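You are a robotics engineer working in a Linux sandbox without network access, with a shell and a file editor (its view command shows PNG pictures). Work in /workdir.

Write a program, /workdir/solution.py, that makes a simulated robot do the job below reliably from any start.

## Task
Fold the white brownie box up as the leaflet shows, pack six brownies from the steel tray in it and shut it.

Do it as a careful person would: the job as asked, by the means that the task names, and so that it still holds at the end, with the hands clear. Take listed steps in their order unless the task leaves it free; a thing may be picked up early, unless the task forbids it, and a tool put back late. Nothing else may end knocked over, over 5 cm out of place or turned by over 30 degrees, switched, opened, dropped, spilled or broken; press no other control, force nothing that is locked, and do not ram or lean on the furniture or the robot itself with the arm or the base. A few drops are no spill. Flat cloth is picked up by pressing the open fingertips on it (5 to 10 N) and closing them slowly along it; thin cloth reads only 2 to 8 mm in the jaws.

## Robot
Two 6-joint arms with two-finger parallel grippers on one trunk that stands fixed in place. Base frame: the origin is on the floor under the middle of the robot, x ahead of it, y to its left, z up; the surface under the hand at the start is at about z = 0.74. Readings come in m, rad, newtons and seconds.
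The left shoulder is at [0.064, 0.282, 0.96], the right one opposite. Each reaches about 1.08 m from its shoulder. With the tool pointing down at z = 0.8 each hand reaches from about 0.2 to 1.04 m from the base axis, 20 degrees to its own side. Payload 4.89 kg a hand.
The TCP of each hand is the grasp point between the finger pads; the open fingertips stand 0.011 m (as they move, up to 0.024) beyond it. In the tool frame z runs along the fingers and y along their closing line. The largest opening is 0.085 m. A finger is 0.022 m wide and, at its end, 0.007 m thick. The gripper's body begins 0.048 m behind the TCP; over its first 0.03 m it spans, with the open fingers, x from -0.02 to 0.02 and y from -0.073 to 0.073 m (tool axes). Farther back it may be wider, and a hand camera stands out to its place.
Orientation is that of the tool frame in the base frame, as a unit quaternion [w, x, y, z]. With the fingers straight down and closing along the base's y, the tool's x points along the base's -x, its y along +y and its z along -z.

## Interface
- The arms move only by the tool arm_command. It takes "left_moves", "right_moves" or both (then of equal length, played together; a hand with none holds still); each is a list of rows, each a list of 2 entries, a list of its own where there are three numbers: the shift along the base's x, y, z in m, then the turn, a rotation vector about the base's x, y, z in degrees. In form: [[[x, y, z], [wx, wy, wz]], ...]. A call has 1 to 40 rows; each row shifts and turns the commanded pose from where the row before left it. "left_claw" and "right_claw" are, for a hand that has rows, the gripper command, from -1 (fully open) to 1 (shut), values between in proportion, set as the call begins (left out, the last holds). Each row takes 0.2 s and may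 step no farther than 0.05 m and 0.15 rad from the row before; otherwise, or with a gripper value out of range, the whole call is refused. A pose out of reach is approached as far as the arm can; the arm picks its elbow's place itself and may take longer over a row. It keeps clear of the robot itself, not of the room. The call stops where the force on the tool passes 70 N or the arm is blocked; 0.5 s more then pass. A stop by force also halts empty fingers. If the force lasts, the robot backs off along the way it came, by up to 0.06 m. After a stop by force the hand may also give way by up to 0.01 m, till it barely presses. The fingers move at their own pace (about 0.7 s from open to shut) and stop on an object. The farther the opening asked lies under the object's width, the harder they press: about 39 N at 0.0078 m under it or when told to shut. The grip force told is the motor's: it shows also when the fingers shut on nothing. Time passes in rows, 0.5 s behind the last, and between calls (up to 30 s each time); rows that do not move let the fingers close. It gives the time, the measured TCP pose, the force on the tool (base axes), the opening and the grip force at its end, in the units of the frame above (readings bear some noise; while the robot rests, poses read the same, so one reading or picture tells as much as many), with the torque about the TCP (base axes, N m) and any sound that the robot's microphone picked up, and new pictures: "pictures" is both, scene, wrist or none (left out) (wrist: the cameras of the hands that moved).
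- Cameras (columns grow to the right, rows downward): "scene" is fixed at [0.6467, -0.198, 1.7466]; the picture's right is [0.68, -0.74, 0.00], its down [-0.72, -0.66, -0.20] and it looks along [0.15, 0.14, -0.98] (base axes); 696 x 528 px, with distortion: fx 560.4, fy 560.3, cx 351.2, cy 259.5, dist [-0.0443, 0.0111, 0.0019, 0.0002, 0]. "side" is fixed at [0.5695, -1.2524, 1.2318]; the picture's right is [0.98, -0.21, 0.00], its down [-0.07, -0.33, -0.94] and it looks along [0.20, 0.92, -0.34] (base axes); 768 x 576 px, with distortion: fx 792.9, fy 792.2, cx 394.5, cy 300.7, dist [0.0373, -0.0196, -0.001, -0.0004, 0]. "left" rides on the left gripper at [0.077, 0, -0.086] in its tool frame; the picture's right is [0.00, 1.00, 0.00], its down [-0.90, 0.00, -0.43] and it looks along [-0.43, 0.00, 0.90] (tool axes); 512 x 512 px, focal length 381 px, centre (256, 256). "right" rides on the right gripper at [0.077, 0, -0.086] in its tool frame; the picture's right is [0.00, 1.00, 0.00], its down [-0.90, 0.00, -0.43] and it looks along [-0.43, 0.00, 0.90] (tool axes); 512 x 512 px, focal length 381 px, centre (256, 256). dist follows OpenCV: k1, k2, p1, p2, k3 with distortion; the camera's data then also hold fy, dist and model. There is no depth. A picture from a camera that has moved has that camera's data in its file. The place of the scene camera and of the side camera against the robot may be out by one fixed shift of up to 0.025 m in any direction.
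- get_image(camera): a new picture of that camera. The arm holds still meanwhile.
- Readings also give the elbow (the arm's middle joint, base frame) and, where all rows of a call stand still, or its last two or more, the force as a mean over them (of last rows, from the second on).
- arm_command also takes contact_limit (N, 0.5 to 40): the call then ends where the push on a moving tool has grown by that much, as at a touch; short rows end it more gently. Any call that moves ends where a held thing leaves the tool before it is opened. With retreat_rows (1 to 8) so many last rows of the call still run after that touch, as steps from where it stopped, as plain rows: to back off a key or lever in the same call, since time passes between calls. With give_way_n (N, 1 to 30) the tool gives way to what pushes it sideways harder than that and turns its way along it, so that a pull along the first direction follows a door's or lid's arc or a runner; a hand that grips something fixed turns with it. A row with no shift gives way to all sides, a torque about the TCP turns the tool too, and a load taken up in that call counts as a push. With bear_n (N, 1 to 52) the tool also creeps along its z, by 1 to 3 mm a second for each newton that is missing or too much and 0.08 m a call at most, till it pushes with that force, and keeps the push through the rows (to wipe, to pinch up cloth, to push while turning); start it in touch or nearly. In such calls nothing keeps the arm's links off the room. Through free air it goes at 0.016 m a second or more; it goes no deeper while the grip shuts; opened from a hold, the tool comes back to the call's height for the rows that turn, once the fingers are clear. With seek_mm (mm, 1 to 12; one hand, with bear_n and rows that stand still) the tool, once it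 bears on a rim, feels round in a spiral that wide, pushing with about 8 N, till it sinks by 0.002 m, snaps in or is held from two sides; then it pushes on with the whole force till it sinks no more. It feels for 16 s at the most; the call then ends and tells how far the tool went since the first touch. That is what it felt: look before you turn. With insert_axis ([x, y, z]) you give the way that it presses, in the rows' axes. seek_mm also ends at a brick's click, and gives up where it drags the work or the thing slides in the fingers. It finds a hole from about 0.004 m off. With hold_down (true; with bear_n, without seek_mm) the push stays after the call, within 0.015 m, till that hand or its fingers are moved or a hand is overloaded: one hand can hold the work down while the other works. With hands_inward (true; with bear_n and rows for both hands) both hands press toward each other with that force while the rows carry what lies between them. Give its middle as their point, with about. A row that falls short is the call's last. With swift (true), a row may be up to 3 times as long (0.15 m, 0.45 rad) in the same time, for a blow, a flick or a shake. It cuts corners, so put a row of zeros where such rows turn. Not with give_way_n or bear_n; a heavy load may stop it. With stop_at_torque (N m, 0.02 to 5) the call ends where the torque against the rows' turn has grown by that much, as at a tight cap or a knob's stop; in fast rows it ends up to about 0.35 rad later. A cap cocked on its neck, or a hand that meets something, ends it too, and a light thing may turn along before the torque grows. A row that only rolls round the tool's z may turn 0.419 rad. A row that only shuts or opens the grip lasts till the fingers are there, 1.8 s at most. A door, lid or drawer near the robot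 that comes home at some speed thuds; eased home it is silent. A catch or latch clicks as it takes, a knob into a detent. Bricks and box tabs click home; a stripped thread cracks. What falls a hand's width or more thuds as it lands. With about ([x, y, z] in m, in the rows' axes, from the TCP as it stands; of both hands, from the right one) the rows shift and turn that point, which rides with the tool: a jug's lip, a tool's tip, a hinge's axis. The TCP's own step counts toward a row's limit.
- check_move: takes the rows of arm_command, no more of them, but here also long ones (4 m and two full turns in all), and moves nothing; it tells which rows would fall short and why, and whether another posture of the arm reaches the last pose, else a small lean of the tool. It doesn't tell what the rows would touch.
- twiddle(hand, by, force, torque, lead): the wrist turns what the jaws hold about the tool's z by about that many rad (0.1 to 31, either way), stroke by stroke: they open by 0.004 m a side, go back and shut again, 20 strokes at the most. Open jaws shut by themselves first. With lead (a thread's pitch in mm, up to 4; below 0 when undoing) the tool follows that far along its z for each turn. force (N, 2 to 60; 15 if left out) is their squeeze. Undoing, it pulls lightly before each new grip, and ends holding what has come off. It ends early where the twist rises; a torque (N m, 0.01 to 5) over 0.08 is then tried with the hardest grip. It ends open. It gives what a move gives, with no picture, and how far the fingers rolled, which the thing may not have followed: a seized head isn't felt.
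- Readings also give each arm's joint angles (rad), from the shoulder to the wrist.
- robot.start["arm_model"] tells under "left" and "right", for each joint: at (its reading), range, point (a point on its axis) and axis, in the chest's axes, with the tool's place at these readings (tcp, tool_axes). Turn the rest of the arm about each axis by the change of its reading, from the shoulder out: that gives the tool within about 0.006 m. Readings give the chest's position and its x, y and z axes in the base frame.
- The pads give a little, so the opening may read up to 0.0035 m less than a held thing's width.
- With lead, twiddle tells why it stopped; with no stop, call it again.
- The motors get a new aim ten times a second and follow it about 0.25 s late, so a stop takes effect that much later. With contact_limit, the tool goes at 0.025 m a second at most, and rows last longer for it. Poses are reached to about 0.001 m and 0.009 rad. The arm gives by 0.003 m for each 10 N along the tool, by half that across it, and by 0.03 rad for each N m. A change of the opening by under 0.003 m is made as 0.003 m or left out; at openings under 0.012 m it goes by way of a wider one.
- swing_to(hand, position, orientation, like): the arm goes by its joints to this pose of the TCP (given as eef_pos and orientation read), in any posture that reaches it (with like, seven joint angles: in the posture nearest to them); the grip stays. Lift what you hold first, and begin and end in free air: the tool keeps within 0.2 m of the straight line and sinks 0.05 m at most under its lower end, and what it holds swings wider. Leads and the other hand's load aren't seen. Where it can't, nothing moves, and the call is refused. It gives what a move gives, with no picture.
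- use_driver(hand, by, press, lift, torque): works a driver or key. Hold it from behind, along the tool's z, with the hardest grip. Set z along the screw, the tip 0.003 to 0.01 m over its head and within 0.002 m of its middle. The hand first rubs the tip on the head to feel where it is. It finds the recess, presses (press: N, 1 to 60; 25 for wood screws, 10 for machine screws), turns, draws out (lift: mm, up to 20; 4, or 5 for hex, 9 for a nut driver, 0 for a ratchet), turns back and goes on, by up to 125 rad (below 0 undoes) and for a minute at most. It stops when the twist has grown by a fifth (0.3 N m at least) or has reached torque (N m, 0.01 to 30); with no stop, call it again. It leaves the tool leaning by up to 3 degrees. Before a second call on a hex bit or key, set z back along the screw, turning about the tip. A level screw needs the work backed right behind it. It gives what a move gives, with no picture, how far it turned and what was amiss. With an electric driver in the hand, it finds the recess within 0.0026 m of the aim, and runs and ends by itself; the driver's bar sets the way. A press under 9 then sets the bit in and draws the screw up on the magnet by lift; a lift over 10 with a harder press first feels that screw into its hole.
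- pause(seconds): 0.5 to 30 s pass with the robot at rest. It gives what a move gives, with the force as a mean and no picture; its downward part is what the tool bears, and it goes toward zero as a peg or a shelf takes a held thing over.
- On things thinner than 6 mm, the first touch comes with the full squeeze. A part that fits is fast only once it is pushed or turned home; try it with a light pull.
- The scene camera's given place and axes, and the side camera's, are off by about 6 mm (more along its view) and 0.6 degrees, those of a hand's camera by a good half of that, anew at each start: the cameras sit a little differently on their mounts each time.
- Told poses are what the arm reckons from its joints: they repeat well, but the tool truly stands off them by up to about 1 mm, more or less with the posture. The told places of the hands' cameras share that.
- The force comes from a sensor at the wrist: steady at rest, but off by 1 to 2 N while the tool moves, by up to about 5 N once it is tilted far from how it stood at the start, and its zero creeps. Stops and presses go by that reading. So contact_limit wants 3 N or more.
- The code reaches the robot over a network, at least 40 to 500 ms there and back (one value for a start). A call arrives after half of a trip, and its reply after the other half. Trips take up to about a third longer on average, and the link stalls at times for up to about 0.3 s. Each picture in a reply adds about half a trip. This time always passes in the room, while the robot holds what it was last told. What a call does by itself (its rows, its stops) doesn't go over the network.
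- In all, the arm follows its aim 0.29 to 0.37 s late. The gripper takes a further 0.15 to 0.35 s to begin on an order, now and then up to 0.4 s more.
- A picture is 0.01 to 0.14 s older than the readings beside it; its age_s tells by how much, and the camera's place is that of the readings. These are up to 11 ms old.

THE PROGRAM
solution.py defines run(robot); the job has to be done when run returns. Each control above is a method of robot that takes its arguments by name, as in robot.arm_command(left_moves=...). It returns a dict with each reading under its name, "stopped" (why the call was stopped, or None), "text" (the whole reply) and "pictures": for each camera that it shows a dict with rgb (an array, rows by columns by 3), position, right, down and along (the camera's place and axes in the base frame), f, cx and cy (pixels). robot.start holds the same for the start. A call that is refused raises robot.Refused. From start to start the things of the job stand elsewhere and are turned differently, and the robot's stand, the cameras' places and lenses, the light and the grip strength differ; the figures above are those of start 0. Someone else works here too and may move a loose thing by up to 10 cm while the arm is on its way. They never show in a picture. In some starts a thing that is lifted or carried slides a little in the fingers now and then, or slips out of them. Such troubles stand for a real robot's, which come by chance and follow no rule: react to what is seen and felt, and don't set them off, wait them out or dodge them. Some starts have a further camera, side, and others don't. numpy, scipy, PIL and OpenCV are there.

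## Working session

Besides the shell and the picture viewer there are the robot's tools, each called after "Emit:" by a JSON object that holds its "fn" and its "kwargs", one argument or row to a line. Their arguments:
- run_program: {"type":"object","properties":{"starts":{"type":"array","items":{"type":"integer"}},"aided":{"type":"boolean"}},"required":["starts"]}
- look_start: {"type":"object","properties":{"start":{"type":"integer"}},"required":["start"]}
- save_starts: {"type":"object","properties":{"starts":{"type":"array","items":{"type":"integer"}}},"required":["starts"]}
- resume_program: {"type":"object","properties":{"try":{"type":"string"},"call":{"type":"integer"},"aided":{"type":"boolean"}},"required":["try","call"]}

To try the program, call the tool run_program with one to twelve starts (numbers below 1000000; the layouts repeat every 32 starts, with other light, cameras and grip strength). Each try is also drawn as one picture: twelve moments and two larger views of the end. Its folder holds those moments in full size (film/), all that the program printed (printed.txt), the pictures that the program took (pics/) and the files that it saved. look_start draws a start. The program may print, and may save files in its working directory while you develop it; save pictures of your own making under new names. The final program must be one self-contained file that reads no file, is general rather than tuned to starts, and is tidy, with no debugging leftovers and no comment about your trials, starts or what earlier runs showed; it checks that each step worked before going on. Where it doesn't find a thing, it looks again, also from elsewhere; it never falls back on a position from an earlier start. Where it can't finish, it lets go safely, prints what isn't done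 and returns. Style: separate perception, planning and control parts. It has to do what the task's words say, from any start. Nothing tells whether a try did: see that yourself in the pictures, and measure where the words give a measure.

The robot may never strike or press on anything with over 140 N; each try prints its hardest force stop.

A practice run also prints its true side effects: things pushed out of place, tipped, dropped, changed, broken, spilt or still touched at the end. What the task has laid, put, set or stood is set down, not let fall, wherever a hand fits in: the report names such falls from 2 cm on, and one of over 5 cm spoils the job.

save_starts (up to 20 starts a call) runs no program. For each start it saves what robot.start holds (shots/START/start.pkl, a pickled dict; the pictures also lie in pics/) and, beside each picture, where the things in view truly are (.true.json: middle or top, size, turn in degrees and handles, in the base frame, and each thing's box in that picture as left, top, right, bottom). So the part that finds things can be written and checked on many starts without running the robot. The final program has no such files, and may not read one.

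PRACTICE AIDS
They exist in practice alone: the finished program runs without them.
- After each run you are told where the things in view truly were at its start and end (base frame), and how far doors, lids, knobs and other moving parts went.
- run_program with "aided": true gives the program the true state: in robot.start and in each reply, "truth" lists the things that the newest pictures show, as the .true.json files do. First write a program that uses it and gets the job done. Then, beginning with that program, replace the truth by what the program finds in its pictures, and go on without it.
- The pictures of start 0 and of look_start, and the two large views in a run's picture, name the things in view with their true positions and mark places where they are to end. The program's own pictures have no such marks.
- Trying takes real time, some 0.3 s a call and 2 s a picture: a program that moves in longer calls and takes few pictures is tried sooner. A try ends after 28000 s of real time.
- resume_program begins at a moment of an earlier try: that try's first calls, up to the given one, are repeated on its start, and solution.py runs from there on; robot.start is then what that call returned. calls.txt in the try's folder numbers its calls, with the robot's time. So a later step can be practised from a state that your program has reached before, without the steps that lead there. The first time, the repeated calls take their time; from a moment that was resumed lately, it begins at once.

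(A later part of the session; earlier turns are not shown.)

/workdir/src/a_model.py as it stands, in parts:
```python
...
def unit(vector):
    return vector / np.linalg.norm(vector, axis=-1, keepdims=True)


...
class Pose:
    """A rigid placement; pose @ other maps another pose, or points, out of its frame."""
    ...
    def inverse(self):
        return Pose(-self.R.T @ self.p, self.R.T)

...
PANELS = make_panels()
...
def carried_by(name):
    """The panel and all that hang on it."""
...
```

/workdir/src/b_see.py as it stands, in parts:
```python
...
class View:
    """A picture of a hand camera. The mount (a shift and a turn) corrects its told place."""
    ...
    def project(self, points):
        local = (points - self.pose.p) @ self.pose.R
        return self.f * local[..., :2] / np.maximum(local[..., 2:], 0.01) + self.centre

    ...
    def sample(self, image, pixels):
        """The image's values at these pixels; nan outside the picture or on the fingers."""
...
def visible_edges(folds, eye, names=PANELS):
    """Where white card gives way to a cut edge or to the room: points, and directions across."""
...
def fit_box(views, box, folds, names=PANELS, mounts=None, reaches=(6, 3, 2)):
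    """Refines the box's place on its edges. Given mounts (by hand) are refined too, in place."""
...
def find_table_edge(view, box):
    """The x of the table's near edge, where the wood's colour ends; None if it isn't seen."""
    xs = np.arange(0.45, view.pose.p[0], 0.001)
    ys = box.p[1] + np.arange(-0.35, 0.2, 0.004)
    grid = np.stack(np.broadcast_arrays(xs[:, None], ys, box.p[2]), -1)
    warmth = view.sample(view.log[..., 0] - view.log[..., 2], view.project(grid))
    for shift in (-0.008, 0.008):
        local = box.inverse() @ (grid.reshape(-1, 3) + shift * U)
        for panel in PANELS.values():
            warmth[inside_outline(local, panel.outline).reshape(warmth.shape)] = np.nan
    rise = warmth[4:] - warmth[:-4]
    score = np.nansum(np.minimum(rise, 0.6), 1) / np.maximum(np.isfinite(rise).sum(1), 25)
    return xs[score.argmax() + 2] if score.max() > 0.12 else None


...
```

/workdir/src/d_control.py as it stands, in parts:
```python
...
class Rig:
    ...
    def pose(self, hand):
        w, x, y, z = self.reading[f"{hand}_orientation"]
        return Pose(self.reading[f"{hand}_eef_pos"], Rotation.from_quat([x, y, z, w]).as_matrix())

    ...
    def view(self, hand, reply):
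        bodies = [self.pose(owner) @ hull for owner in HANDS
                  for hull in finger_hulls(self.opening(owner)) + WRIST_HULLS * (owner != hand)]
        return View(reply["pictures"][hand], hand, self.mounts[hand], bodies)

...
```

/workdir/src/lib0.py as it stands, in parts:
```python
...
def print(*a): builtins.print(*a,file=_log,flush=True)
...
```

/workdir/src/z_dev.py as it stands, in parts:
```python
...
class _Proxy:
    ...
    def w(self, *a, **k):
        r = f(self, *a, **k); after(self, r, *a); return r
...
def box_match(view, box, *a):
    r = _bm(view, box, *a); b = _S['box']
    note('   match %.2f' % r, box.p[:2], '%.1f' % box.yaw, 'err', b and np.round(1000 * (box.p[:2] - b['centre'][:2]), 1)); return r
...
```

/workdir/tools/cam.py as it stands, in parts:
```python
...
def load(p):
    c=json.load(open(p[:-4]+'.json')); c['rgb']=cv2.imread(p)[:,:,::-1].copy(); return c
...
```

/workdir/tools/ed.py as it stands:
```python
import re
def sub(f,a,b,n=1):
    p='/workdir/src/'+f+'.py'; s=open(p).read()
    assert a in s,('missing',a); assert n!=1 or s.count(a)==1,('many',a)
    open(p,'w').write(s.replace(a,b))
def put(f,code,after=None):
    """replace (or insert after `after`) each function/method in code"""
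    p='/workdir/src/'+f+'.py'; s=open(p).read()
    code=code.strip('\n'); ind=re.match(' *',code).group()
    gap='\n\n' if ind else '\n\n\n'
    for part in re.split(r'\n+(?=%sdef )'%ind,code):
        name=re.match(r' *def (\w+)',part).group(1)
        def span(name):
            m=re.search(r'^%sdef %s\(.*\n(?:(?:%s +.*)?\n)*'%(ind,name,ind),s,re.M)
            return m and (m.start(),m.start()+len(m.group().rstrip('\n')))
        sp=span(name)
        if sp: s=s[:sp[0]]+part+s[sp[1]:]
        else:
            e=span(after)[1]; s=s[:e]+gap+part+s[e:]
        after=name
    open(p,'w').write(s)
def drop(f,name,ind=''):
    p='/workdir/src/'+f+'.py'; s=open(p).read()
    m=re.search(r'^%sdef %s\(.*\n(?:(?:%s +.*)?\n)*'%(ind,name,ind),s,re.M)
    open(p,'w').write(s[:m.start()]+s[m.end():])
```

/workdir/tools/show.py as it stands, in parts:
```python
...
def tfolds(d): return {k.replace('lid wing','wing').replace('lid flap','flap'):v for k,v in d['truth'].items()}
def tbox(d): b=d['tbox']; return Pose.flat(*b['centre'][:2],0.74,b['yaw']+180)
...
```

```bash
cd /workdir && grep -h -i "click\|heard\|sound" runs/0[23]*/log.txt | cut -c1-260 | head -8; ls runs/038_start3 runs/038_start3/pics; cat tools/all.py tools/mont.py tools/crop.py tools/show.py; nproc; free -g | head -2
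```

```text
#131 230s pin R(0 87 78.8) F(-8 -3 27) w0.0 wt=95 iw=84 heard: click, click
runs/038_start3:
calls.txt
film
film.png
log.txt
pics
printed.txt
solution.py
state_survey.pkl
v000.pkl
v002.pkl
v004.pkl
v006.pkl
v008.pkl

runs/038_start3/pics:
000_left.json
000_left.png
000_right.json
000_right.png
000_scene.json
000_scene.png
000_side.json
000_side.png
002_right.json
002_right.png
005_right.json
005_right.png
007_right.json
007_right.png
009_right.json
009_right.png
010_side.json
010_side.png
012_scene.json
012_scene.png
import sys,pickle,json,time,glob
exec(''.join(open(f'/workdir/src/{n}.py').read() for n in ('a_model','b_see','c_plan','d_control','e_job')))
np.set_printoptions(precision=4,suppress=True,linewidth=200)
def loadv(run,n):
    d=pickle.load(open(glob.glob('/workdir/runs/%03d_*/v%03d.pkl'%(run,n))[0],'rb'))
    v=View(d['pic'],d['hand'],d['mount'],[]); v.clear=np.float32(d.get('clear',v.clear)); v.d=d; v.box=Pose(*d['box']); return v
def views(run): return sorted(int(f[-7:-4]) for f in glob.glob('/workdir/runs/%03d_*/v*.pkl'%run))
def draw(view,box,folds,k=2):
    im=cv2.resize(view.rgb[:,:,::-1],None,fx=k,fy=k,interpolation=cv2.INTER_CUBIC)
    P,A=visible_edges(folds,box.inverse()@view.pose.p)
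    c=edge_contrast(view,box@P,A@box.R.T,2)
    for p,x in zip(view.project(box@P),c):
        if np.isfinite(x): cv2.circle(im,tuple(np.round((p+.5)*k-.5).astype(int).tolist()),1,(0,200,0) if x>0.4 else (0,0,255),-1)
    return im
import sys,cv2,numpy as np,glob,os
# usage: mont.py out cols size[r] files...
out,cols,size=sys.argv[1],int(sys.argv[2]),sys.argv[3]
r=size.endswith('r'); size=int(size.rstrip('r'))
ims=[]
for f in sys.argv[4:]:
    im=cv2.imread(f)
    if r: im=im[::-1,::-1]
    k=size/im.shape[1]; im=cv2.resize(im,None,fx=k,fy=k,interpolation=cv2.INTER_CUBIC if k>1 else cv2.INTER_AREA)
    cv2.putText(im,os.path.basename(f)[:-4],(4,16),0,0.55,(0,0,255),2); ims.append(im)
H=max(i.shape[0] for i in ims); W=max(i.shape[1] for i in ims)
ims=[cv2.copyMakeBorder(i,0,H-i.shape[0],0,W-i.shape[1],0) for i in ims]
while len(ims)%cols: ims.append(np.zeros_like(ims[0]))
cv2.imwrite(f'/workdir/view/{out}.png',np.vstack([np.hstack(ims[i:i+cols]) for i in range(0,len(ims),cols)]))
# crop.py cols size halfwidth(m) u,v,z [indices] : side pictures of the latest run, cropped round a point of the box
import sys,glob,json,pickle,cv2,numpy as np,os
d=os.environ.get('D') and glob.glob('/workdir/runs/'+os.environ['D']+'*')[0] or sorted(glob.glob('/workdir/runs/*'))[-1]
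cam=os.environ.get('CAM','side')
st=pickle.load(open(sorted(glob.glob(d+'/state_*.pkl'),key=os.path.getmtime)[-1],'rb')); _,p,R=st['job']['box']
P=p+R@np.array([float(x) for x in sys.argv[4].split(',')]); cols,size,hw=int(sys.argv[1]),int(sys.argv[2]),float(sys.argv[3])
fs=sorted(glob.glob(d+'/pics/*_%s.png'%cam)); print(len(fs),'pictures')
if len(sys.argv)>5: fs=[fs[int(i)] for i in sys.argv[5:]]
ims=[]
for f in fs:
    c=json.load(open(f[:-4]+'.json')); M=np.array([c['right'],c['down'],c['along']]); l=M@(P-c['position']); F=c.get('f') or c['fx']
    x,y=F*l[0]/l[2]+c['cx'],F*l[1]/l[2]+c['cy']; k=size/(2*hw*F/l[2])
    im=cv2.warpAffine(cv2.imread(f),np.array([[k,0,size/2-k*x],[0,k,size*0.4-k*y]]),(size,int(size*.8)),flags=cv2.INTER_CUBIC)
    cv2.putText(im,os.path.basename(f)[:3],(4,16),0,0.55,(0,0,255),2); ims.append(im)
while len(ims)%cols: ims.append(np.zeros_like(ims[0]))
cv2.imwrite('/workdir/view/a.png',np.vstack([np.hstack(ims[i:i+cols]) for i in range(0,len(ims),cols)]))
# show.py RUN size n... : views with the true model drawn
exec(open('/workdir/tools/all.py').read())
def tfolds(d): return {k.replace('lid wing','wing').replace('lid flap','flap'):v for k,v in d['truth'].items()}
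def tbox(d): b=d['tbox']; return Pose.flat(*b['centre'][:2],0.74,b['yaw']+180)
if __name__=='__main__':
    ims=[]; size=int(sys.argv[2])
    for n in sys.argv[3:]:
        v=loadv(int(sys.argv[1]),int(n.rstrip('er')))
        im=draw(v,v.box,v.d['folds']) if 'e' in n else v.rgb[:,:,::-1] if 'r' in n else draw(v,tbox(v.d),tfolds(v.d))
        ims.append(cv2.resize(im,(size,size),interpolation=cv2.INTER_AREA)[::-1,::-1])
    cv2.imwrite('/workdir/view/a.png',np.hstack(ims))
2
               total        used        free      shared  buff/cache   available
Mem:               3           0           3           0           0           3
```

```bash
cd /workdir && d=runs/038_start3/pics; python3 tools/mont.py a 3 380 $d/000_right.png $d/002_right.png $d/005_right.png $d/007_right.png $d/009_right.png $d/000_scene.png
```

```text
(no output)
```

View /workdir/view/a.png

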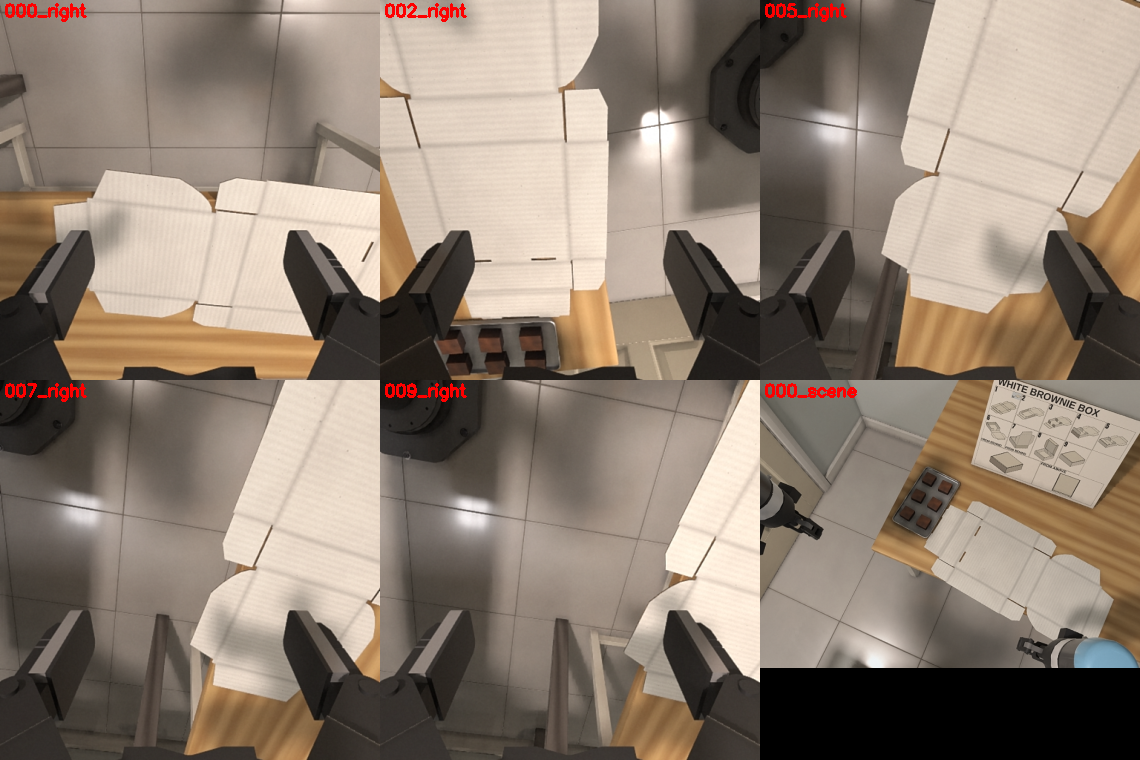

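```bash
cd /workdir && cat > /tmp/e.py <<'EOF'
exec(open('/workdir/tools/ed.py').read())
sub('b_see','xs = np.arange(0.45, view.pose.p[0], 0.001)','xs = np.arange(0.45, view.pose.p[0] + 0.03, 0.001)')
sub('b_see','np.arange(-0.35, 0.2, 0.004)','np.arange(-0.6, 0.4, 0.005)')
EOF
python3 /tmp/e.py; cat >> tools/all.py <<'EOF'
def loadf(f):
    d=pickle.load(open(f,'rb'))
    v=View(d['pic'],d['hand'],d['mount'],[]); v.clear=np.float32(d.get('clear',v.clear)); v.d=d; v.box=Pose(*d['box']); return v
EOF
cat > /tmp/t.py <<'EOF'
exec(open('/workdir/tools/show.py').read().split("if __name__")[0])
for r in sorted(glob.glob('/workdir/runs/038*')):
    for f in sorted(glob.glob(r+'/v00[2-8].pkl')):
        v=loadf(f); t=time.time(); print(f[14:], v.hand, v.pose.p[0].round(3), find_table_edge(v,tbox(v.d)), '%.1fs'%(time.time()-t))
L=pickle.load(open('/workdir/tools/layouts.pkl','rb'))
print(type(L)); k=list(L)[0] if isinstance(L,dict) else 0; print({a:(b if a!='arms' else '') for a,b in L[k].items()} if isinstance(L[k],dict) else L[k])
EOF
python3 /tmp/t.py | cut -c1-400; d=runs/038_start26/pics; ls $d | grep right.png | tr '\n' ' '
```

```text
038_start26/v002.pkl right 0.648 0.6010000000000002 0.1s
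038_start26/v004.pkl right 0.645 0.5960000000000001 0.1s
038_start26/v007.pkl left 0.751 None 0.1s
038_start3/v002.pkl right 0.698 0.6990000000000003 0.1s
038_start3/v004.pkl right 0.703 0.6920000000000002 0.1s
038_start3/v006.pkl right 0.602 None 0.1s
038_start3/v008.pkl right 0.523 None 0.0s
038_start30/v002.pkl right 0.655 0.6450000000000002 0.1s
038_start30/v004.pkl right 0.657 0.6480000000000001 0.1s
038_start30/v007.pkl left 0.724 None 0.1s
038_start8/v002.pkl right 0.663 0.6030000000000002 0.1s
038_start8/v004.pkl right 0.661 0.5940000000000001 0.1s
038_start8/v007.pkl left 0.656 None 0.1s
<class 'list'>
{'s': 0, 'box': (array([ 0.817, -0.154,  0.74 ]), np.float64(1.0)), 'br': [(0.82, 0.176, -90.0), (0.888, 0.173, -93.0), (0.752, 0.18, -96.0), (0.817, 0.116, -96.0), (0.749, 0.12, -93.0), (0.885, 0.113, -90.0)], 'edge': np.float64(0.6), 'arms': ''}
000_right.png 002_right.png 005_right.png 020_right.png 027_right.png 036_right.png 045_right.png 062_right.png 071_right.png 088_right.png 108_right.png 134_right.png 137_right.png 
```

```bash
cd /workdir && python3 - <<'EOF'
import cv2,numpy as np
a=cv2.imread('runs/038_start26/pics/071_right.png'); b=cv2.imread('runs/038_start26/pics/108_right.png')
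cv2.imwrite('view/a.png',np.hstack([cv2.resize(x[30:300,200:500],None,fx=1.9,fy=1.9,interpolation=cv2.INTER_CUBIC) for x in (a,b)]))
EOF
```

```text
(no output)
```

View /workdir/view/a.png

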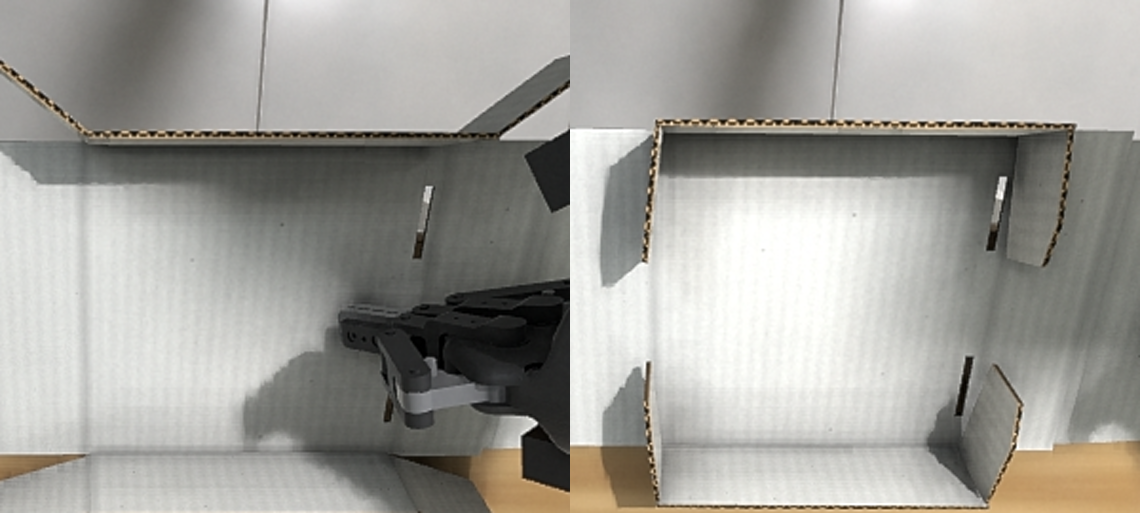

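```bash
cd /workdir && cat > tools/t_fold.py <<'EOF'
exec(open('/workdir/tools/show.py').read().split("if __name__")[0])
RANGE={'near side':(0,120),'far side':(0,120),'near wing':(0,120),'far wing':(0,120),'flap':(0,110),'back wall':(0,70),'near back ear':(0,140),'far front ear':(0,140),'front wall':(20,110)}
def drops(view,box,folds,name,a,names,reach):
    P,A=visible_edges({**folds,name:a},box.inverse()@view.pose.p,names); P=box@P; A=A@box.R.T
    px=view.project(P); n=unit(view.project(P+.001*A)-px)
    return [view.sample(view.blue,px-r*n)-view.sample(view.blue,px+r*n) for r in reach]
if sys.argv[1]=='make':
    out=[]
    for f in sorted(sum((glob.glob('/workdir/runs/%s*/v*.pkl'%r) for r in sys.argv[2:]),[])):
        v=loadf(f); folds=tfolds(v.d)
        if v.hand!='right' or not v.d['tbox'] or folds.get('far side',0)<20: continue
        box=fit_box([v],tbox(v.d),folds)
        if box_match(v,box,folds,PANELS)<0.55: continue
        late=folds.get('inner wall',0)>60
        for name,(lo,hi) in RANGE.items():
            if name not in folds or late!=(name in('near wing','far wing','flap','back wall','front wall')) or not lo-2<=folds[name]<=hi: continue
            if name in('near wing','far wing','flap') and (box.inverse()@v.pose.p)[1]>-0.15: continue
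            As=np.arange(lo,hi+1,1.5); out.append((f[14:],name,folds[name],As,[drops(v,box,folds,name,a,[name] if 'side' in name else carried_by(name),(1.5,2.2)) for a in As]))
    pickle.dump(out,open('/tmp/folds.pkl','wb'))
out=pickle.load(open('/tmp/folds.pkl','rb'))
for k in (0,1):
  for clip in (.25,.5,.8,1.2):
   for add in (6,25):
    bad=[]
    for f,name,t,As,D in out:
        s=[np.nansum(np.clip(d[k]/clip,-1,1))/(np.isfinite(d[k]).sum()+add) for d in D]; a=As[np.argmax(s)]
        if abs(a-t)>3.5: bad.append('%s:%.0f/%.0f'%(''.join(w[0] for w in name.split()),a,t))
    print(k,clip,add,len(bad),'of',len(out),' '.join(bad)[:230])
EOF
time python3 tools/t_fold.py make 02 03
```

```text
0 0.25 6 40 of 192 ns:92/76 ns:96/92 ns:94/90 ns:94/90 fw:20/90 fw:20/90 fw:20/90 fw:20/90 fw:20/90 nw:92/51 fw:10/1 fw:20/90 fw:20/90 fw:46/54 fw:20/90 nw:40/25 fw:20/90 nw:42/25 fw:20/90 fw:95/90 nw:96/90 nw:94/90 nw:94/90 nw:94/90 nw:94/90 nw:94/
0 0.25 25 41 of 192 ns:92/76 ns:96/92 ns:94/90 ns:94/90 fw:20/90 fw:20/90 fw:20/90 fw:20/90 fw:20/90 nw:92/51 fw:10/1 fw:20/90 fw:20/90 fw:15/54 fw:20/90 nw:40/25 fw:20/90 nw:42/25 fw:20/90 fw:95/90 nw:96/90 nw:94/90 nw:94/90 nw:94/90 nw:94/90 nw:94/
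0 0.5 6 36 of 192 ns:92/76 ns:96/92 ns:94/90 ns:94/90 fw:20/90 fw:20/90 fw:20/90 fw:20/90 fw:20/90 nw:92/51 fw:9/1 fw:20/90 fw:20/90 fw:50/54 fw:20/90 nw:40/25 fw:20/90 nw:40/25 fw:20/90 fw:95/90 nw:82/90 nw:94/90 nw:94/90 nw:94/90 nw:94/90 nw:94/9
0 0.5 25 40 of 192 ns:92/76 ns:96/92 ns:94/90 ns:94/90 fw:20/90 fw:20/90 fw:20/90 fw:20/90 fw:20/90 nw:92/51 fw:9/1 fw:20/90 fw:20/90 fw:50/54 fw:20/90 nw:40/25 fw:20/90 nw:40/25 fw:20/90 fw:95/90 nw:94/90 nw:94/90 nw:94/90 nw:94/90 nw:94/90 nw:94/9
0 0.8 6 23 of 192 ns:92/76 ns:94/90 ns:94/90 fw:20/90 fw:20/90 fw:20/90 fw:20/90 fw:20/90 nw:92/51 fw:8/1 fw:20/90 fw:20/90 fw:20/90 nw:40/25 fw:20/90 nw:40/25 fw:20/90 fw:95/90 nw:82/90 ns:88/0 ns:92/85 ns:93/86 fw:78/52
0 0.8 25 24 of 192 ns:92/76 ns:94/90 ns:94/90 fw:20/90 fw:20/90 fw:20/90 fw:20/90 fw:20/90 nw:92/51 fw:8/1 fw:20/90 fw:20/90 fw:20/90 nw:40/25 fw:20/90 nw:40/25 fw:20/90 fw:95/90 ns:88/0 ns:92/84 ns:92/85 ns:93/86 ns:93/86 fw:78/52
0 1.2 6 23 of 192 ns:94/90 ns:94/90 fw:20/90 fw:20/90 fw:20/90 fw:20/90 fw:20/90 nw:92/51 fw:8/1 fw:20/90 fw:20/90 fw:20/90 nw:40/25 f:3/-1 fw:20/90 nw:40/25 fw:20/90 fw:95/90 nw:82/90 ns:88/0 ns:92/85 ns:93/86 fw:78/52
0 1.2 25 26 of 192 ns:92/76 ns:94/90 ns:94/90 fw:20/90 fw:20/90 fw:20/90 fw:20/90 fw:20/90 nw:92/51 fw:8/1 fw:20/90 fw:20/90 fw:20/90 nw:40/25 f:3/-1 fw:20/90 nw:40/25 fw:20/90 fw:95/90 ns:88/0 ns:90/83 ns:92/84 ns:92/85 ns:93/86 ns:93/86 fw:78/52
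1 0.25 6 42 of 192 fs:70/74 ns:98/92 ns:94/90 ns:94/90 fw:20/90 fw:20/90 fw:20/90 fw:20/90 fw:20/90 nw:92/51 fw:10/1 fw:20/90 fw:20/90 fw:12/54 fw:20/90 nw:40/25 fw:20/90 nw:42/25 fw:20/90 fw:94/90 nw:81/90 nw:96/90 nw:96/90 nw:96/90 nw:96/90 nw:96/
1 0.25 25 42 of 192 fs:70/74 ns:98/92 ns:94/90 ns:94/90 fw:20/90 fw:20/90 fw:20/90 fw:20/90 fw:20/90 nw:92/51 fw:10/1 fw:20/90 fw:20/90 fw:12/54 fw:20/90 nw:40/25 fw:20/90 nw:42/25 fw:20/90 fw:94/90 nw:96/90 nw:96/90 nw:96/90 nw:96/90 nw:96/90 nw:96/
1 0.5 6 45 of 192 ns:92/76 ns:98/92 ns:94/90 ns:94/90 fw:20/90 fw:20/90 fw:20/90 nw:4/-0 fw:20/90 f:3/-1 fw:20/90 nw:92/51 fw:10/1 fw:20/90 fw:20/90 fw:46/54 fw:20/90 nw:42/25 f:4/-1 fw:20/90 nw:42/25 f:4/0 fw:20/90 fw:94/90 nw:82/90 nw:96/90 nw:96
1 0.5 25 46 of 192 ns:92/76 ns:98/92 ns:94/90 ns:94/90 fw:20/90 fw:20/90 fw:20/90 nw:4/-0 fw:20/90 f:3/-1 fw:20/90 nw:92/51 fw:10/1 fw:20/90 fw:20/90 fw:15/54 fw:20/90 nw:42/25 f:4/-1 fw:20/90 nw:42/25 f:4/0 fw:20/90 fw:94/90 nw:96/90 nw:96/90 nw:96
1 0.8 6 41 of 192 ns:92/76 ns:94/90 ns:94/90 fw:20/90 fw:20/90 fw:20/90 nw:4/-0 fw:20/90 fw:20/90 nw:92/51 fw:9/1 fw:20/90 fw:20/90 fw:20/90 nw:42/25 fw:20/90 nw:42/25 fw:20/90 fw:94/90 nw:82/90 f:51/55 nw:96/90 nw:96/90 nw:96/90 nw:96/90 nw:96/90 
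1 0.8 25 38 of 192 ns:92/76 ns:94/90 ns:94/90 fw:20/90 fw:20/90 fw:20/90 fw:20/90 fw:20/90 nw:92/51 fw:9/1 fw:20/90 fw:20/90 fw:20/90 nw:42/25 fw:20/90 nw:42/25 fw:20/90 fw:94/90 nw:96/90 nw:96/90 nw:96/90 nw:96/90 nw:96/90 nw:96/90 nw:96/90 nw:96/9
1 1.2 6 40 of 192 ns:92/76 ns:94/90 ns:94/90 fw:20/90 fw:20/90 fw:20/90 nw:4/-0 fw:20/90 fw:20/90 nw:92/51 fw:9/1 fw:20/90 fw:20/90 fw:20/90 nw:42/25 fw:20/90 nw:42/25 fw:20/90 fw:94/90 nw:82/90 nw:96/90 nw:96/90 nw:96/90 nw:96/90 nw:96/90 nw:96/90
1 1.2 25 38 of 192 ns:92/76 ns:94/90 ns:94/90 fw:20/90 fw:20/90 fw:20/90 fw:20/90 fw:20/90 nw:92/51 fw:9/1 fw:20/90 fw:20/90 fw:20/90 nw:42/25 fw:20/90 nw:42/25 fw:20/90 fw:94/90 nw:96/90 nw:96/90 nw:96/90 nw:96/90 nw:96/90 nw:96/90 nw:96/90 nw:96/9
real	0m33.341s
user	0m33.330s
sys	0m0.152s
```

```bash
cd /workdir && python3 - <<'EOF'
s=open('tools/t_fold.py').read()
s=s.replace("return [view.sample(view.blue,px-r*n)-view.sample(view.blue,px+r*n) for r in reach]","W=np.ascontiguousarray(view.log[...,2]-view.log[...,0]); return [view.sample(I,px-r*n)-view.sample(I,px+r*n) for r in reach for I in (view.blue,W)]")
s=s.replace(",'front wall':(20,110)","").replace("(1.5,2.2)","(1.1,1.5)")
s=s[:s.index("for k in (0,1):")]+'''for k in (0,2):
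  for w,clip in ((0,.8),(1,.8),(1,1.5),(2,1),(2,2),(4,2),(4,3)):
    bad=[];add=10
    for f,name,t,As,D in out:
        s=[np.nansum(np.clip((d[k]+w*d[k+1])/clip,-1,1))/(np.isfinite(d[k]).sum()+add) for d in D]; a=As[np.argmax(s)]
        if abs(a-t)>3.5: bad.append('%s:%.0f/%.0f(%.2f)'%(''.join(w[0] for w in name.split()),a,t,max(s)))
    print(k,w,clip,len(bad),'of',len(out),' '.join(bad)[:230])
'''
open('tools/t_fold.py','w').write(s)
EOF
python3 tools/t_fold.py make 02 03
```

```text
0 0 0.8 9 of 164 ns:94/90(0.24) ns:94/90(0.26) nw:92/51(0.20) fw:8/1(0.38) nw:40/25(0.36) f:3/-1(0.59) nw:40/25(0.36) ns:88/0(0.03) ns:4/0(0.25)
0 1 0.8 10 of 164 ns:94/90(0.19) ns:94/90(0.23) nw:92/51(0.21) fw:9/1(0.55) nw:40/25(0.43) f:3/-1(0.71) nw:40/25(0.42) nw:82/90(0.44) ns:88/0(0.03) ns:4/0(0.26)
0 1 1.5 9 of 164 ns:94/90(0.10) ns:94/90(0.12) nw:92/51(0.11) fw:8/1(0.32) nw:40/25(0.23) f:3/-1(0.45) nw:40/25(0.23) ns:88/0(0.02) ns:4/0(0.14)
0 2 1 8 of 164 fw:9/1(0.58) fw:50/54(0.75) nw:40/25(0.40) f:3/-1(0.70) nw:40/25(0.39) nw:82/90(0.50) ns:88/0(0.02) ns:4/0(0.22)
0 2 2 6 of 164 fw:8/1(0.32) nw:40/25(0.20) f:3/-1(0.44) nw:40/25(0.19) ns:88/0(0.01) ns:4/0(0.11)
0 4 2 6 of 164 fw:9/1(0.49) nw:40/25(0.25) f:3/-1(0.62) nw:40/25(0.24) ns:88/0(0.01) ns:4/0(0.12)
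0 4 3 7 of 164 fw:9/1(0.33) nw:40/25(0.17) f:3/-1(0.42) nw:40/25(0.16) f:4/0(0.43) ns:88/0(0.01) ns:4/0(0.08)
2 0 0.8 12 of 164 ns:92/76(0.18) ns:94/90(0.28) ns:94/90(0.27) nw:92/51(0.23) fw:8/1(0.50) nw:40/25(0.40) nw:40/25(0.39) ns:88/0(0.03) ns:92/84(0.43) ns:92/85(0.29) ns:93/86(0.24) ns:93/86(0.15)
2 1 0.8 9 of 164 ns:94/90(0.21) ns:94/90(0.23) fw:9/1(0.66) fw:50/54(0.77) nw:40/25(0.48) nw:40/25(0.45) nw:82/90(0.54) ns:88/0(0.03) ns:110/86(0.14)
2 1 1.5 7 of 164 ns:94/90(0.11) fw:9/1(0.42) nw:40/25(0.25) f:3/-1(0.53) nw:40/25(0.24) ns:88/0(0.02) ns:110/86(0.07)
2 2 1 6 of 164 fw:10/1(0.69) fw:48/54(0.77) nw:40/25(0.44) f:3/-1(0.71) nw:40/25(0.41) ns:88/0(0.03)
2 2 2 5 of 164 fw:9/1(0.42) nw:40/25(0.22) f:3/-1(0.52) nw:40/25(0.21) ns:88/0(0.01)
2 4 2 7 of 164 fw:9/1(0.60) fw:50/54(0.75) nw:40/25(0.28) f:3/-1(0.66) nw:40/25(0.26) f:4/0(0.66) ns:4/0(0.01)
2 4 3 5 of 164 fw:9/1(0.43) nw:40/25(0.18) f:3/-1(0.51) nw:40/25(0.17) ns:4/0(0.01)
```

```bash
cd /workdir && python3 - <<'EOF'
import pickle,numpy as np,collections
out=pickle.load(open('/tmp/folds.pkl','rb')); S=collections.defaultdict(list)
for f,name,t,As,D in out:
    s=[np.nansum(np.clip((d[2]+2*d[3])/2,-1,1))/(np.isfinite(d[2]).sum()+10) for d in D]
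    S[name,t>40].append(max(s))
for k,v in S.items(): print(k,len(v),np.round(np.percentile(v,[0,20,50]),2))
EOF
for r in 026 027 028 029 030 031 032 033 034 035 036 037; do echo $r $(grep '^==' runs/${r}_*/log.txt | cut -d' ' -f2 | tr '\n' ' '); done; grep -l "click" runs/*/log.txt
```

```text
('near side', False) 8 [0.01 0.1  0.14]
('far side', True) 23 [0.45 0.5  0.53]
('near back ear', False) 8 [0.1  0.11 0.12]
('near side', True) 15 [0.12 0.14 0.2 ]
('near back ear', True) 10 [0.13 0.25 0.27]
('far front ear', True) 6 [0.24 0.25 0.28]
('back wall', False) 28 [0.28 0.4  0.43]
('far wing', False) 7 [0.42 0.49 0.51]
('flap', False) 8 [0.38 0.42 0.43]
('near wing', False) 4 [0.14 0.15 0.18]
('near wing', True) 18 [0.14 0.34 0.34]
('far wing', True) 16 [0.47 0.47 0.48]
('flap', True) 13 [0.28 0.48 0.48]
026 trial
027 trial end
028 lock_front_wall seat_tabs raise_back_wall fold_wings fold_flap end
029 raise_back_wall fold_wings fold_flap end
030 fold_wings fold_flap end
031 raise_back_wall fold_wings end
032 fold_wings fold_flap end
033 fold_wings fold_flap end
034 fold_wings crease_wings lift_lid lower_lid tuck_flap press_lid end
035 trial end
036 pack
037 pack lift_lid lower_lid tuck_flap press_lid end
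runs/028_start19/log.txt
```

```bash
cd /workdir && f=$(grep -l "click" runs/*/log.txt | tail -1); sed -n '/== raise_front_wall/,/== fold_wings/p' $f | grep -v match | cut -c1-170; cut -c1-170 runs/037_start19/log.txt
```

```text
== pack after call 325 real 117
#326 522s pack R(-37 -216 319.0) F(-0 1 -0) w85.2 B(0 0 0 y-1 t0) nlw=90 nbe=84 lf=54 bw=2 ns=90 flw=90 fbe=84 fs=90 fw=90 nfe=90 wt=95 iw=84 ffe=90
#327 523s look_at_brownies L(38 121 319.5) F(-0 0 0) w85.2
#329 525s transfer L(159 251 101.6) F(-0 0 0) w85.2
#331 527s transfer L(159 251 101.4) F(-0 0 0) w46.0
#332 528s transfer L(157 246 53.4) F(0 0 0) w46.0
#333 530s transfer L(157 247 32.0) F(0 0 1) w46.0
#334 531s transfer L(157 247 32.0) F(-0 1 1) w33.5 g1
#335 532s transfer L(157 246 100.9) F(-0 0 -1) w33.5 g2
#336 535s transfer L(-50 26 101.1) F(-0 0 -0) w33.5 g2
#337 537s transfer L(-48 26 31.2) F(0 0 0) w33.5 g1
#338 538s transfer L(-48 27 31.2) F(-0 0 0) w46.4
#339 539s transfer L(-49 26 99.8) F(0 0 0) w46.4
#340 541s look_at_brownies L(38 122 318.9) F(-0 0 0) w85.2
== lift_lid after call 341 real 142
#342 545s lift_lid L(0 129 44.7) F(0 -3 -2) w0.0 R(-0 -385 40.6) F(1 0 -1) w0.0
#343 553s lift_lid L(0 114 44.6) F(0 -2 -2) w0.0 R(-1 -51 246.1) F(-0 0 1) w0.0 B(0 1 0 y-1 t0) lid=14 lf=61
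#345 560s lift_lid R(1 -344 74.2) F(0 1 -1) w0.0 lid=1 lf=55
#347 562s lift_lid R(0 -384 74.3) F(0 1 -1) w0.0
== lower_lid after call 347 real 178
#348 566s lower_lid R(0 -271 147.7) F(1 0 -1) w0.0
#349 570s lower_lid R(0 -117 86.3) F(1 -1 0) w0.0 B(1 1 0 y0 t0) nbe=89 lid=31 bw=77 fbe=89
#350 571s lower_lid R(0 -113 85.1) F(0 -0 0) w0.0 bw=81
#351 572s lower_lid R(0 -108 87.3) F(1 -1 -1) w0.0 bw=84
#352 573s lower_lid R(0 -102 87.4) F(0 -1 -0) w0.0 bw=88
#353 574s lower_lid R(-0 -95 85.8) F(1 -3 -0) w0.0 B(0 2 0 y-1 t0) lid=42 bw=90
#355 575s lower_lid R(-0 -94 85.3) F(0 -0 0) w59.5 B(1 2 0 y0 t0)
#356 577s lower_lid R(0 -83 70.4) F(0 1 2) w60.5 g2 lid=63
== tuck_flap after call 357 real 211
#358 578s tuck_flap L(0 164 55.3) F(-0 -3 -2) w0.0
#359 582s tuck_flap L(-1 102 149.1) F(0 -3 -2) w0.0
#360 583s tuck_flap L(0 105 127.8) F(-0 -3 -1) w0.0 lid=66 lf=62
#361 584s tuck_flap L(-1 101 122.7) F(-0 -2 -0) w0.0 B(0 1 0 y0 t0) lid=70 lf=66 bw=87
#362 585s tuck_flap L(0 97 121.2) F(0 -1 -1) w0.0 B(1 1 0 y-1 t0) lf=76
#363 586s tuck_flap L(-0 91 117.6) F(1 1 0) w0.0 B(1 1 0 y0 t0) lid=72 lf=95 bw=85
#365 587s tuck_flap L(0 94 100.7) F(-1 0 -0) w0.0 R(0 -83 65.0) F(2 -4 2) w60.5 g2 B(1 1 0 y-1 t0) lid=77 lf=97
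#366 588s tuck_flap L(-0 98 89.4) F(1 0 -0) w0.0 R(0 -82 61.5) F(1 -2 0) w60.1 g1 B(0 2 0 y0 t0) lid=80 lf=95
#367 589s tuck_flap L(-0 99 77.1) F(-2 2 -0) w0.0 R(0 -83 57.8) F(1 -3 2) w60.5 g2 B(1 1 0 y0 t0) lid=84 bw=87
#369 590s tuck_flap L(0 113 79.7) F(-0 -3 -2) w0.0 B(0 3 0 y0 t0) lf=92
== press_lid after call 370 real 241
#371 592s press_lid L(0 73 113.8) F(-0 -2 -1) w0.0
#372 594s press_lid L(0 74 100.2) F(-0 -2 0) w0.0
#373 595s press_lid L(-0 73 89.4) F(0 -2 0) w0.0 lid=88 lf=90
#374 596s press_lid L(0 74 83.1) F(-0 -2 -1) w0.0 lid=91
#375 596s press_lid L(-0 73 79.3) F(0 -2 -1) w0.0 lf=88
#376 597s press_lid L(0 74 77.1) F(-0 -2 -1) w0.0 lid=93
#377 599s press_lid R(-0 -136 115.9) F(0 1 -1) w59.5
#378 601s press_lid L(-0 74 179.4) F(0 -2 -1) w0.0
#381 608s press_lid L(0 73 279.5) F(0 -2 -2) w0.0
== end after call 382
real 267 {'nlw': 89, 'nbe': 90, 'lid': 93, 'lf': 87, 'bw': 88, 'ns': 90, 'flw': 90, 'fbe': 90, 'fs': 90, 'fw': 90, 'nfe': 90, 'wt': 95, 'iw': 85, 'ffe': 90}
```

```bash
cd /workdir && sed -n '1,/== raise_back_wall/p' runs/028_start19/log.txt | grep -v match | cut -c1-170;  sed -n '1,/== fold_wings/p' runs/031_start19/log.txt | grep -v match | cut -c1-150;  sed -n '1,/== lift_lid/p' runs/034_start19/log.txt | grep -v match | cut -c1-130
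```

```text
== lock_front_wall after call 115 real 30
#116 205s lock_front_wall L(-9 117 99.8) F(-1 -1 -2) w56.4 r:F(-4 1 29) B(0 1 0 y0 t0) nbe=84 ns=90 fbe=84 fs=90 fw=90 nfe=90 wt=10 iw=8 ffe=92
#117 207s lock_front_wall L(-10 82 63.2) F(1 -0 2) w56.8 g1 B(1 1 0 y0 t0) wt=78 iw=12
#118 209s lock_front_wall L(-10 77 60.8) F(2 -1 2) w44.5 g1 wt=95
#119 210s lock_front_wall L(-10 77 57.5) F(-1 2 7) w36.4 g2 wt=98 iw=25
#120 211s lock_front_wall L(-10 78 52.9) F(-0 3 8) w31.6 g3 iw=38
#121 212s lock_front_wall L(-10 76 28.5) F(-0 -0 3) w35.2 g2 iw=52
#122 214s lock_front_wall R(5 -73 32.8) F(0 1 -1) w0.0 ffe=90
#123 216s lock_front_wall L(-9 76 28.8) F(-0 0 3) w9.2 g13 B(1 -13 1 y0 t0) wt=71 iw=109
#124 218s lock_front_wall L(-10 89 27.7) F(0 0 0) w30.4 B(1 0 1 y0 t0) wt=78 iw=101
#125 221s lock_front_wall L(-3 211 97.5) F(0 -2 -1) w30.4
#126 222s locate R(5 -60 94.6) F(0 0 -1) w0.0
#127 224s locate R(-27 -80 300.9) F(0 0 0) w85.2
== seat_tabs after call 128 real 63
#129 227s pin R(0 87 95.3) F(-0 0 1) w0.0 B(0 1 1 y0 t0)
#130 228s pin R(0 86 83.6) F(-0 0 1) w0.0
#131 230s pin R(0 87 78.8) F(-8 -3 27) w0.0 wt=95 iw=84 heard: click, click
#133 231s seat_tabs R(-0 86 95.4) F(-0 0 0) w0.0
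== raise_back_wall after call 133 real 71
== raise_back_wall after call 133 real 0
#134 235s raise_back_wall R(-96 -347 -22.7) F(1 0 -1) w0.0 B(0 1 1 y0 t0) nbe=84 ns=90 fbe=84 fs=90 fw=90 nfe=90 wt=95 iw=84 ffe=90
#135 237s pin L(17 -23 42.6) F(-0 -2 -1) w0.0
#136 238s pin L(17 -23 30.9) F(-0 -2 -1) w0.0
#137 240s pin L(18 -23 23.9) F(-10 3 34) w0.0 B(1 1 0 y0 t0)
#138 250s raise_back_wall R(-96 -189 189.0) F(1 0 -1) w0.0 B(1 0 0 y0 t0) nbe=88 bw=63 fbe=88
#139 252s raise_back_wall R(-96 -300 79.6) F(1 1 -1) w0.0 nbe=84 bw=28 fbe=84
#140 254s raise_back_wall l:F(-6 5 37) R(-116 -370 79.8) F(1 1 -1) w0.0
#141 256s look_at_lid R(-8 -219 313.3) F(0 1 0) w85.2 B(2 0 0 y0 t0)
   fold back wall 29 (0.54)
== fold_wings after call 142 real 39
== fold_wings after call 142 real 0
#143 260s twist l:F(-4 1 37) R(-114 -325 130.9) F(2 1 -2) w50.1 B(2 0 0 y0 t0) nbe=84 bw=28 ns=90 fbe=84 fs=90 fw=90 nfe=90 wt=95 
#144 261s twist R(-113 -272 102.1) F(1 1 -1) w50.1
#145 263s twist R(-113 -272 101.8) F(1 1 -2) w5.6
#146 271s twist R(-100 -259 124.1) F(4 2 -2) w3.2 g25 nlw=55
#147 272s twist R(-100 -259 125.0) F(2 1 -2) w16.0 nlw=53
#148 274s twist R(-101 -312 154.3) F(2 2 -1) w16.0
#149 277s twist R(114 -324 130.9) F(1 0 -2) w50.1
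#150 278s twist R(114 -272 101.5) F(1 1 -2) w50.1
#151 280s twist R(114 -272 101.8) F(1 0 -2) w5.6 B(2 -1 0 y0 t0)
#152 288s twist R(99 -260 124.2) F(-1 -1 -1) w3.2 g25 bw=30 flw=55
#153 289s twist R(100 -260 124.0) F(2 1 -2) w16.0
#154 290s twist R(100 -312 154.2) F(2 1 -2) w16.0
#155 293s twist R(-0 -378 160.6) F(2 1 -1) w50.1
#156 294s twist R(1 -325 131.9) F(1 0 -2) w50.1
#157 296s twist R(0 -326 132.0) F(1 1 -2) w5.2
#158 304s twist R(0 -290 152.9) F(-0 1 1) w4.8 lid=2 lf=56 bw=28
#159 306s twist R(1 -290 153.6) F(-1 0 1) w16.0 lf=55
#160 307s twist R(0 -291 213.2) F(-1 1 0) w16.0
== crease_wings after call 160 real 99
#161 310s crease_wings R(145 -193 87.0) F(-0 1 2) w0.0
#162 316s crease_wings R(59 -222 31.5) F(2 1 8) w0.0 lid=-0 bw=0 flw=172
#163 319s crease_wings R(109 -223 48.5) F(-1 1 1) w0.0 flw=90
#164 322s crease_wings R(-145 -222 26.5) F(-1 0 1) w0.0
#165 326s crease_wings R(-58 -222 31.2) F(-6 -0 8) w0.0 B(3 -1 0 y0 t0) nlw=172
#166 330s crease_wings R(-109 -222 48.9) F(0 0 0) w0.0 nlw=90
#167 331s locate R(-110 -222 95.6) F(-0 0 0) w0.0
#168 333s locate R(-26 -79 300.0) F(-0 -0 0) w84.8
   fold flap 74 (0.49)
   fold near wing 97 (0.45)
   fold far wing 87 (0.82)
== lift_lid after call 169 real 149
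```

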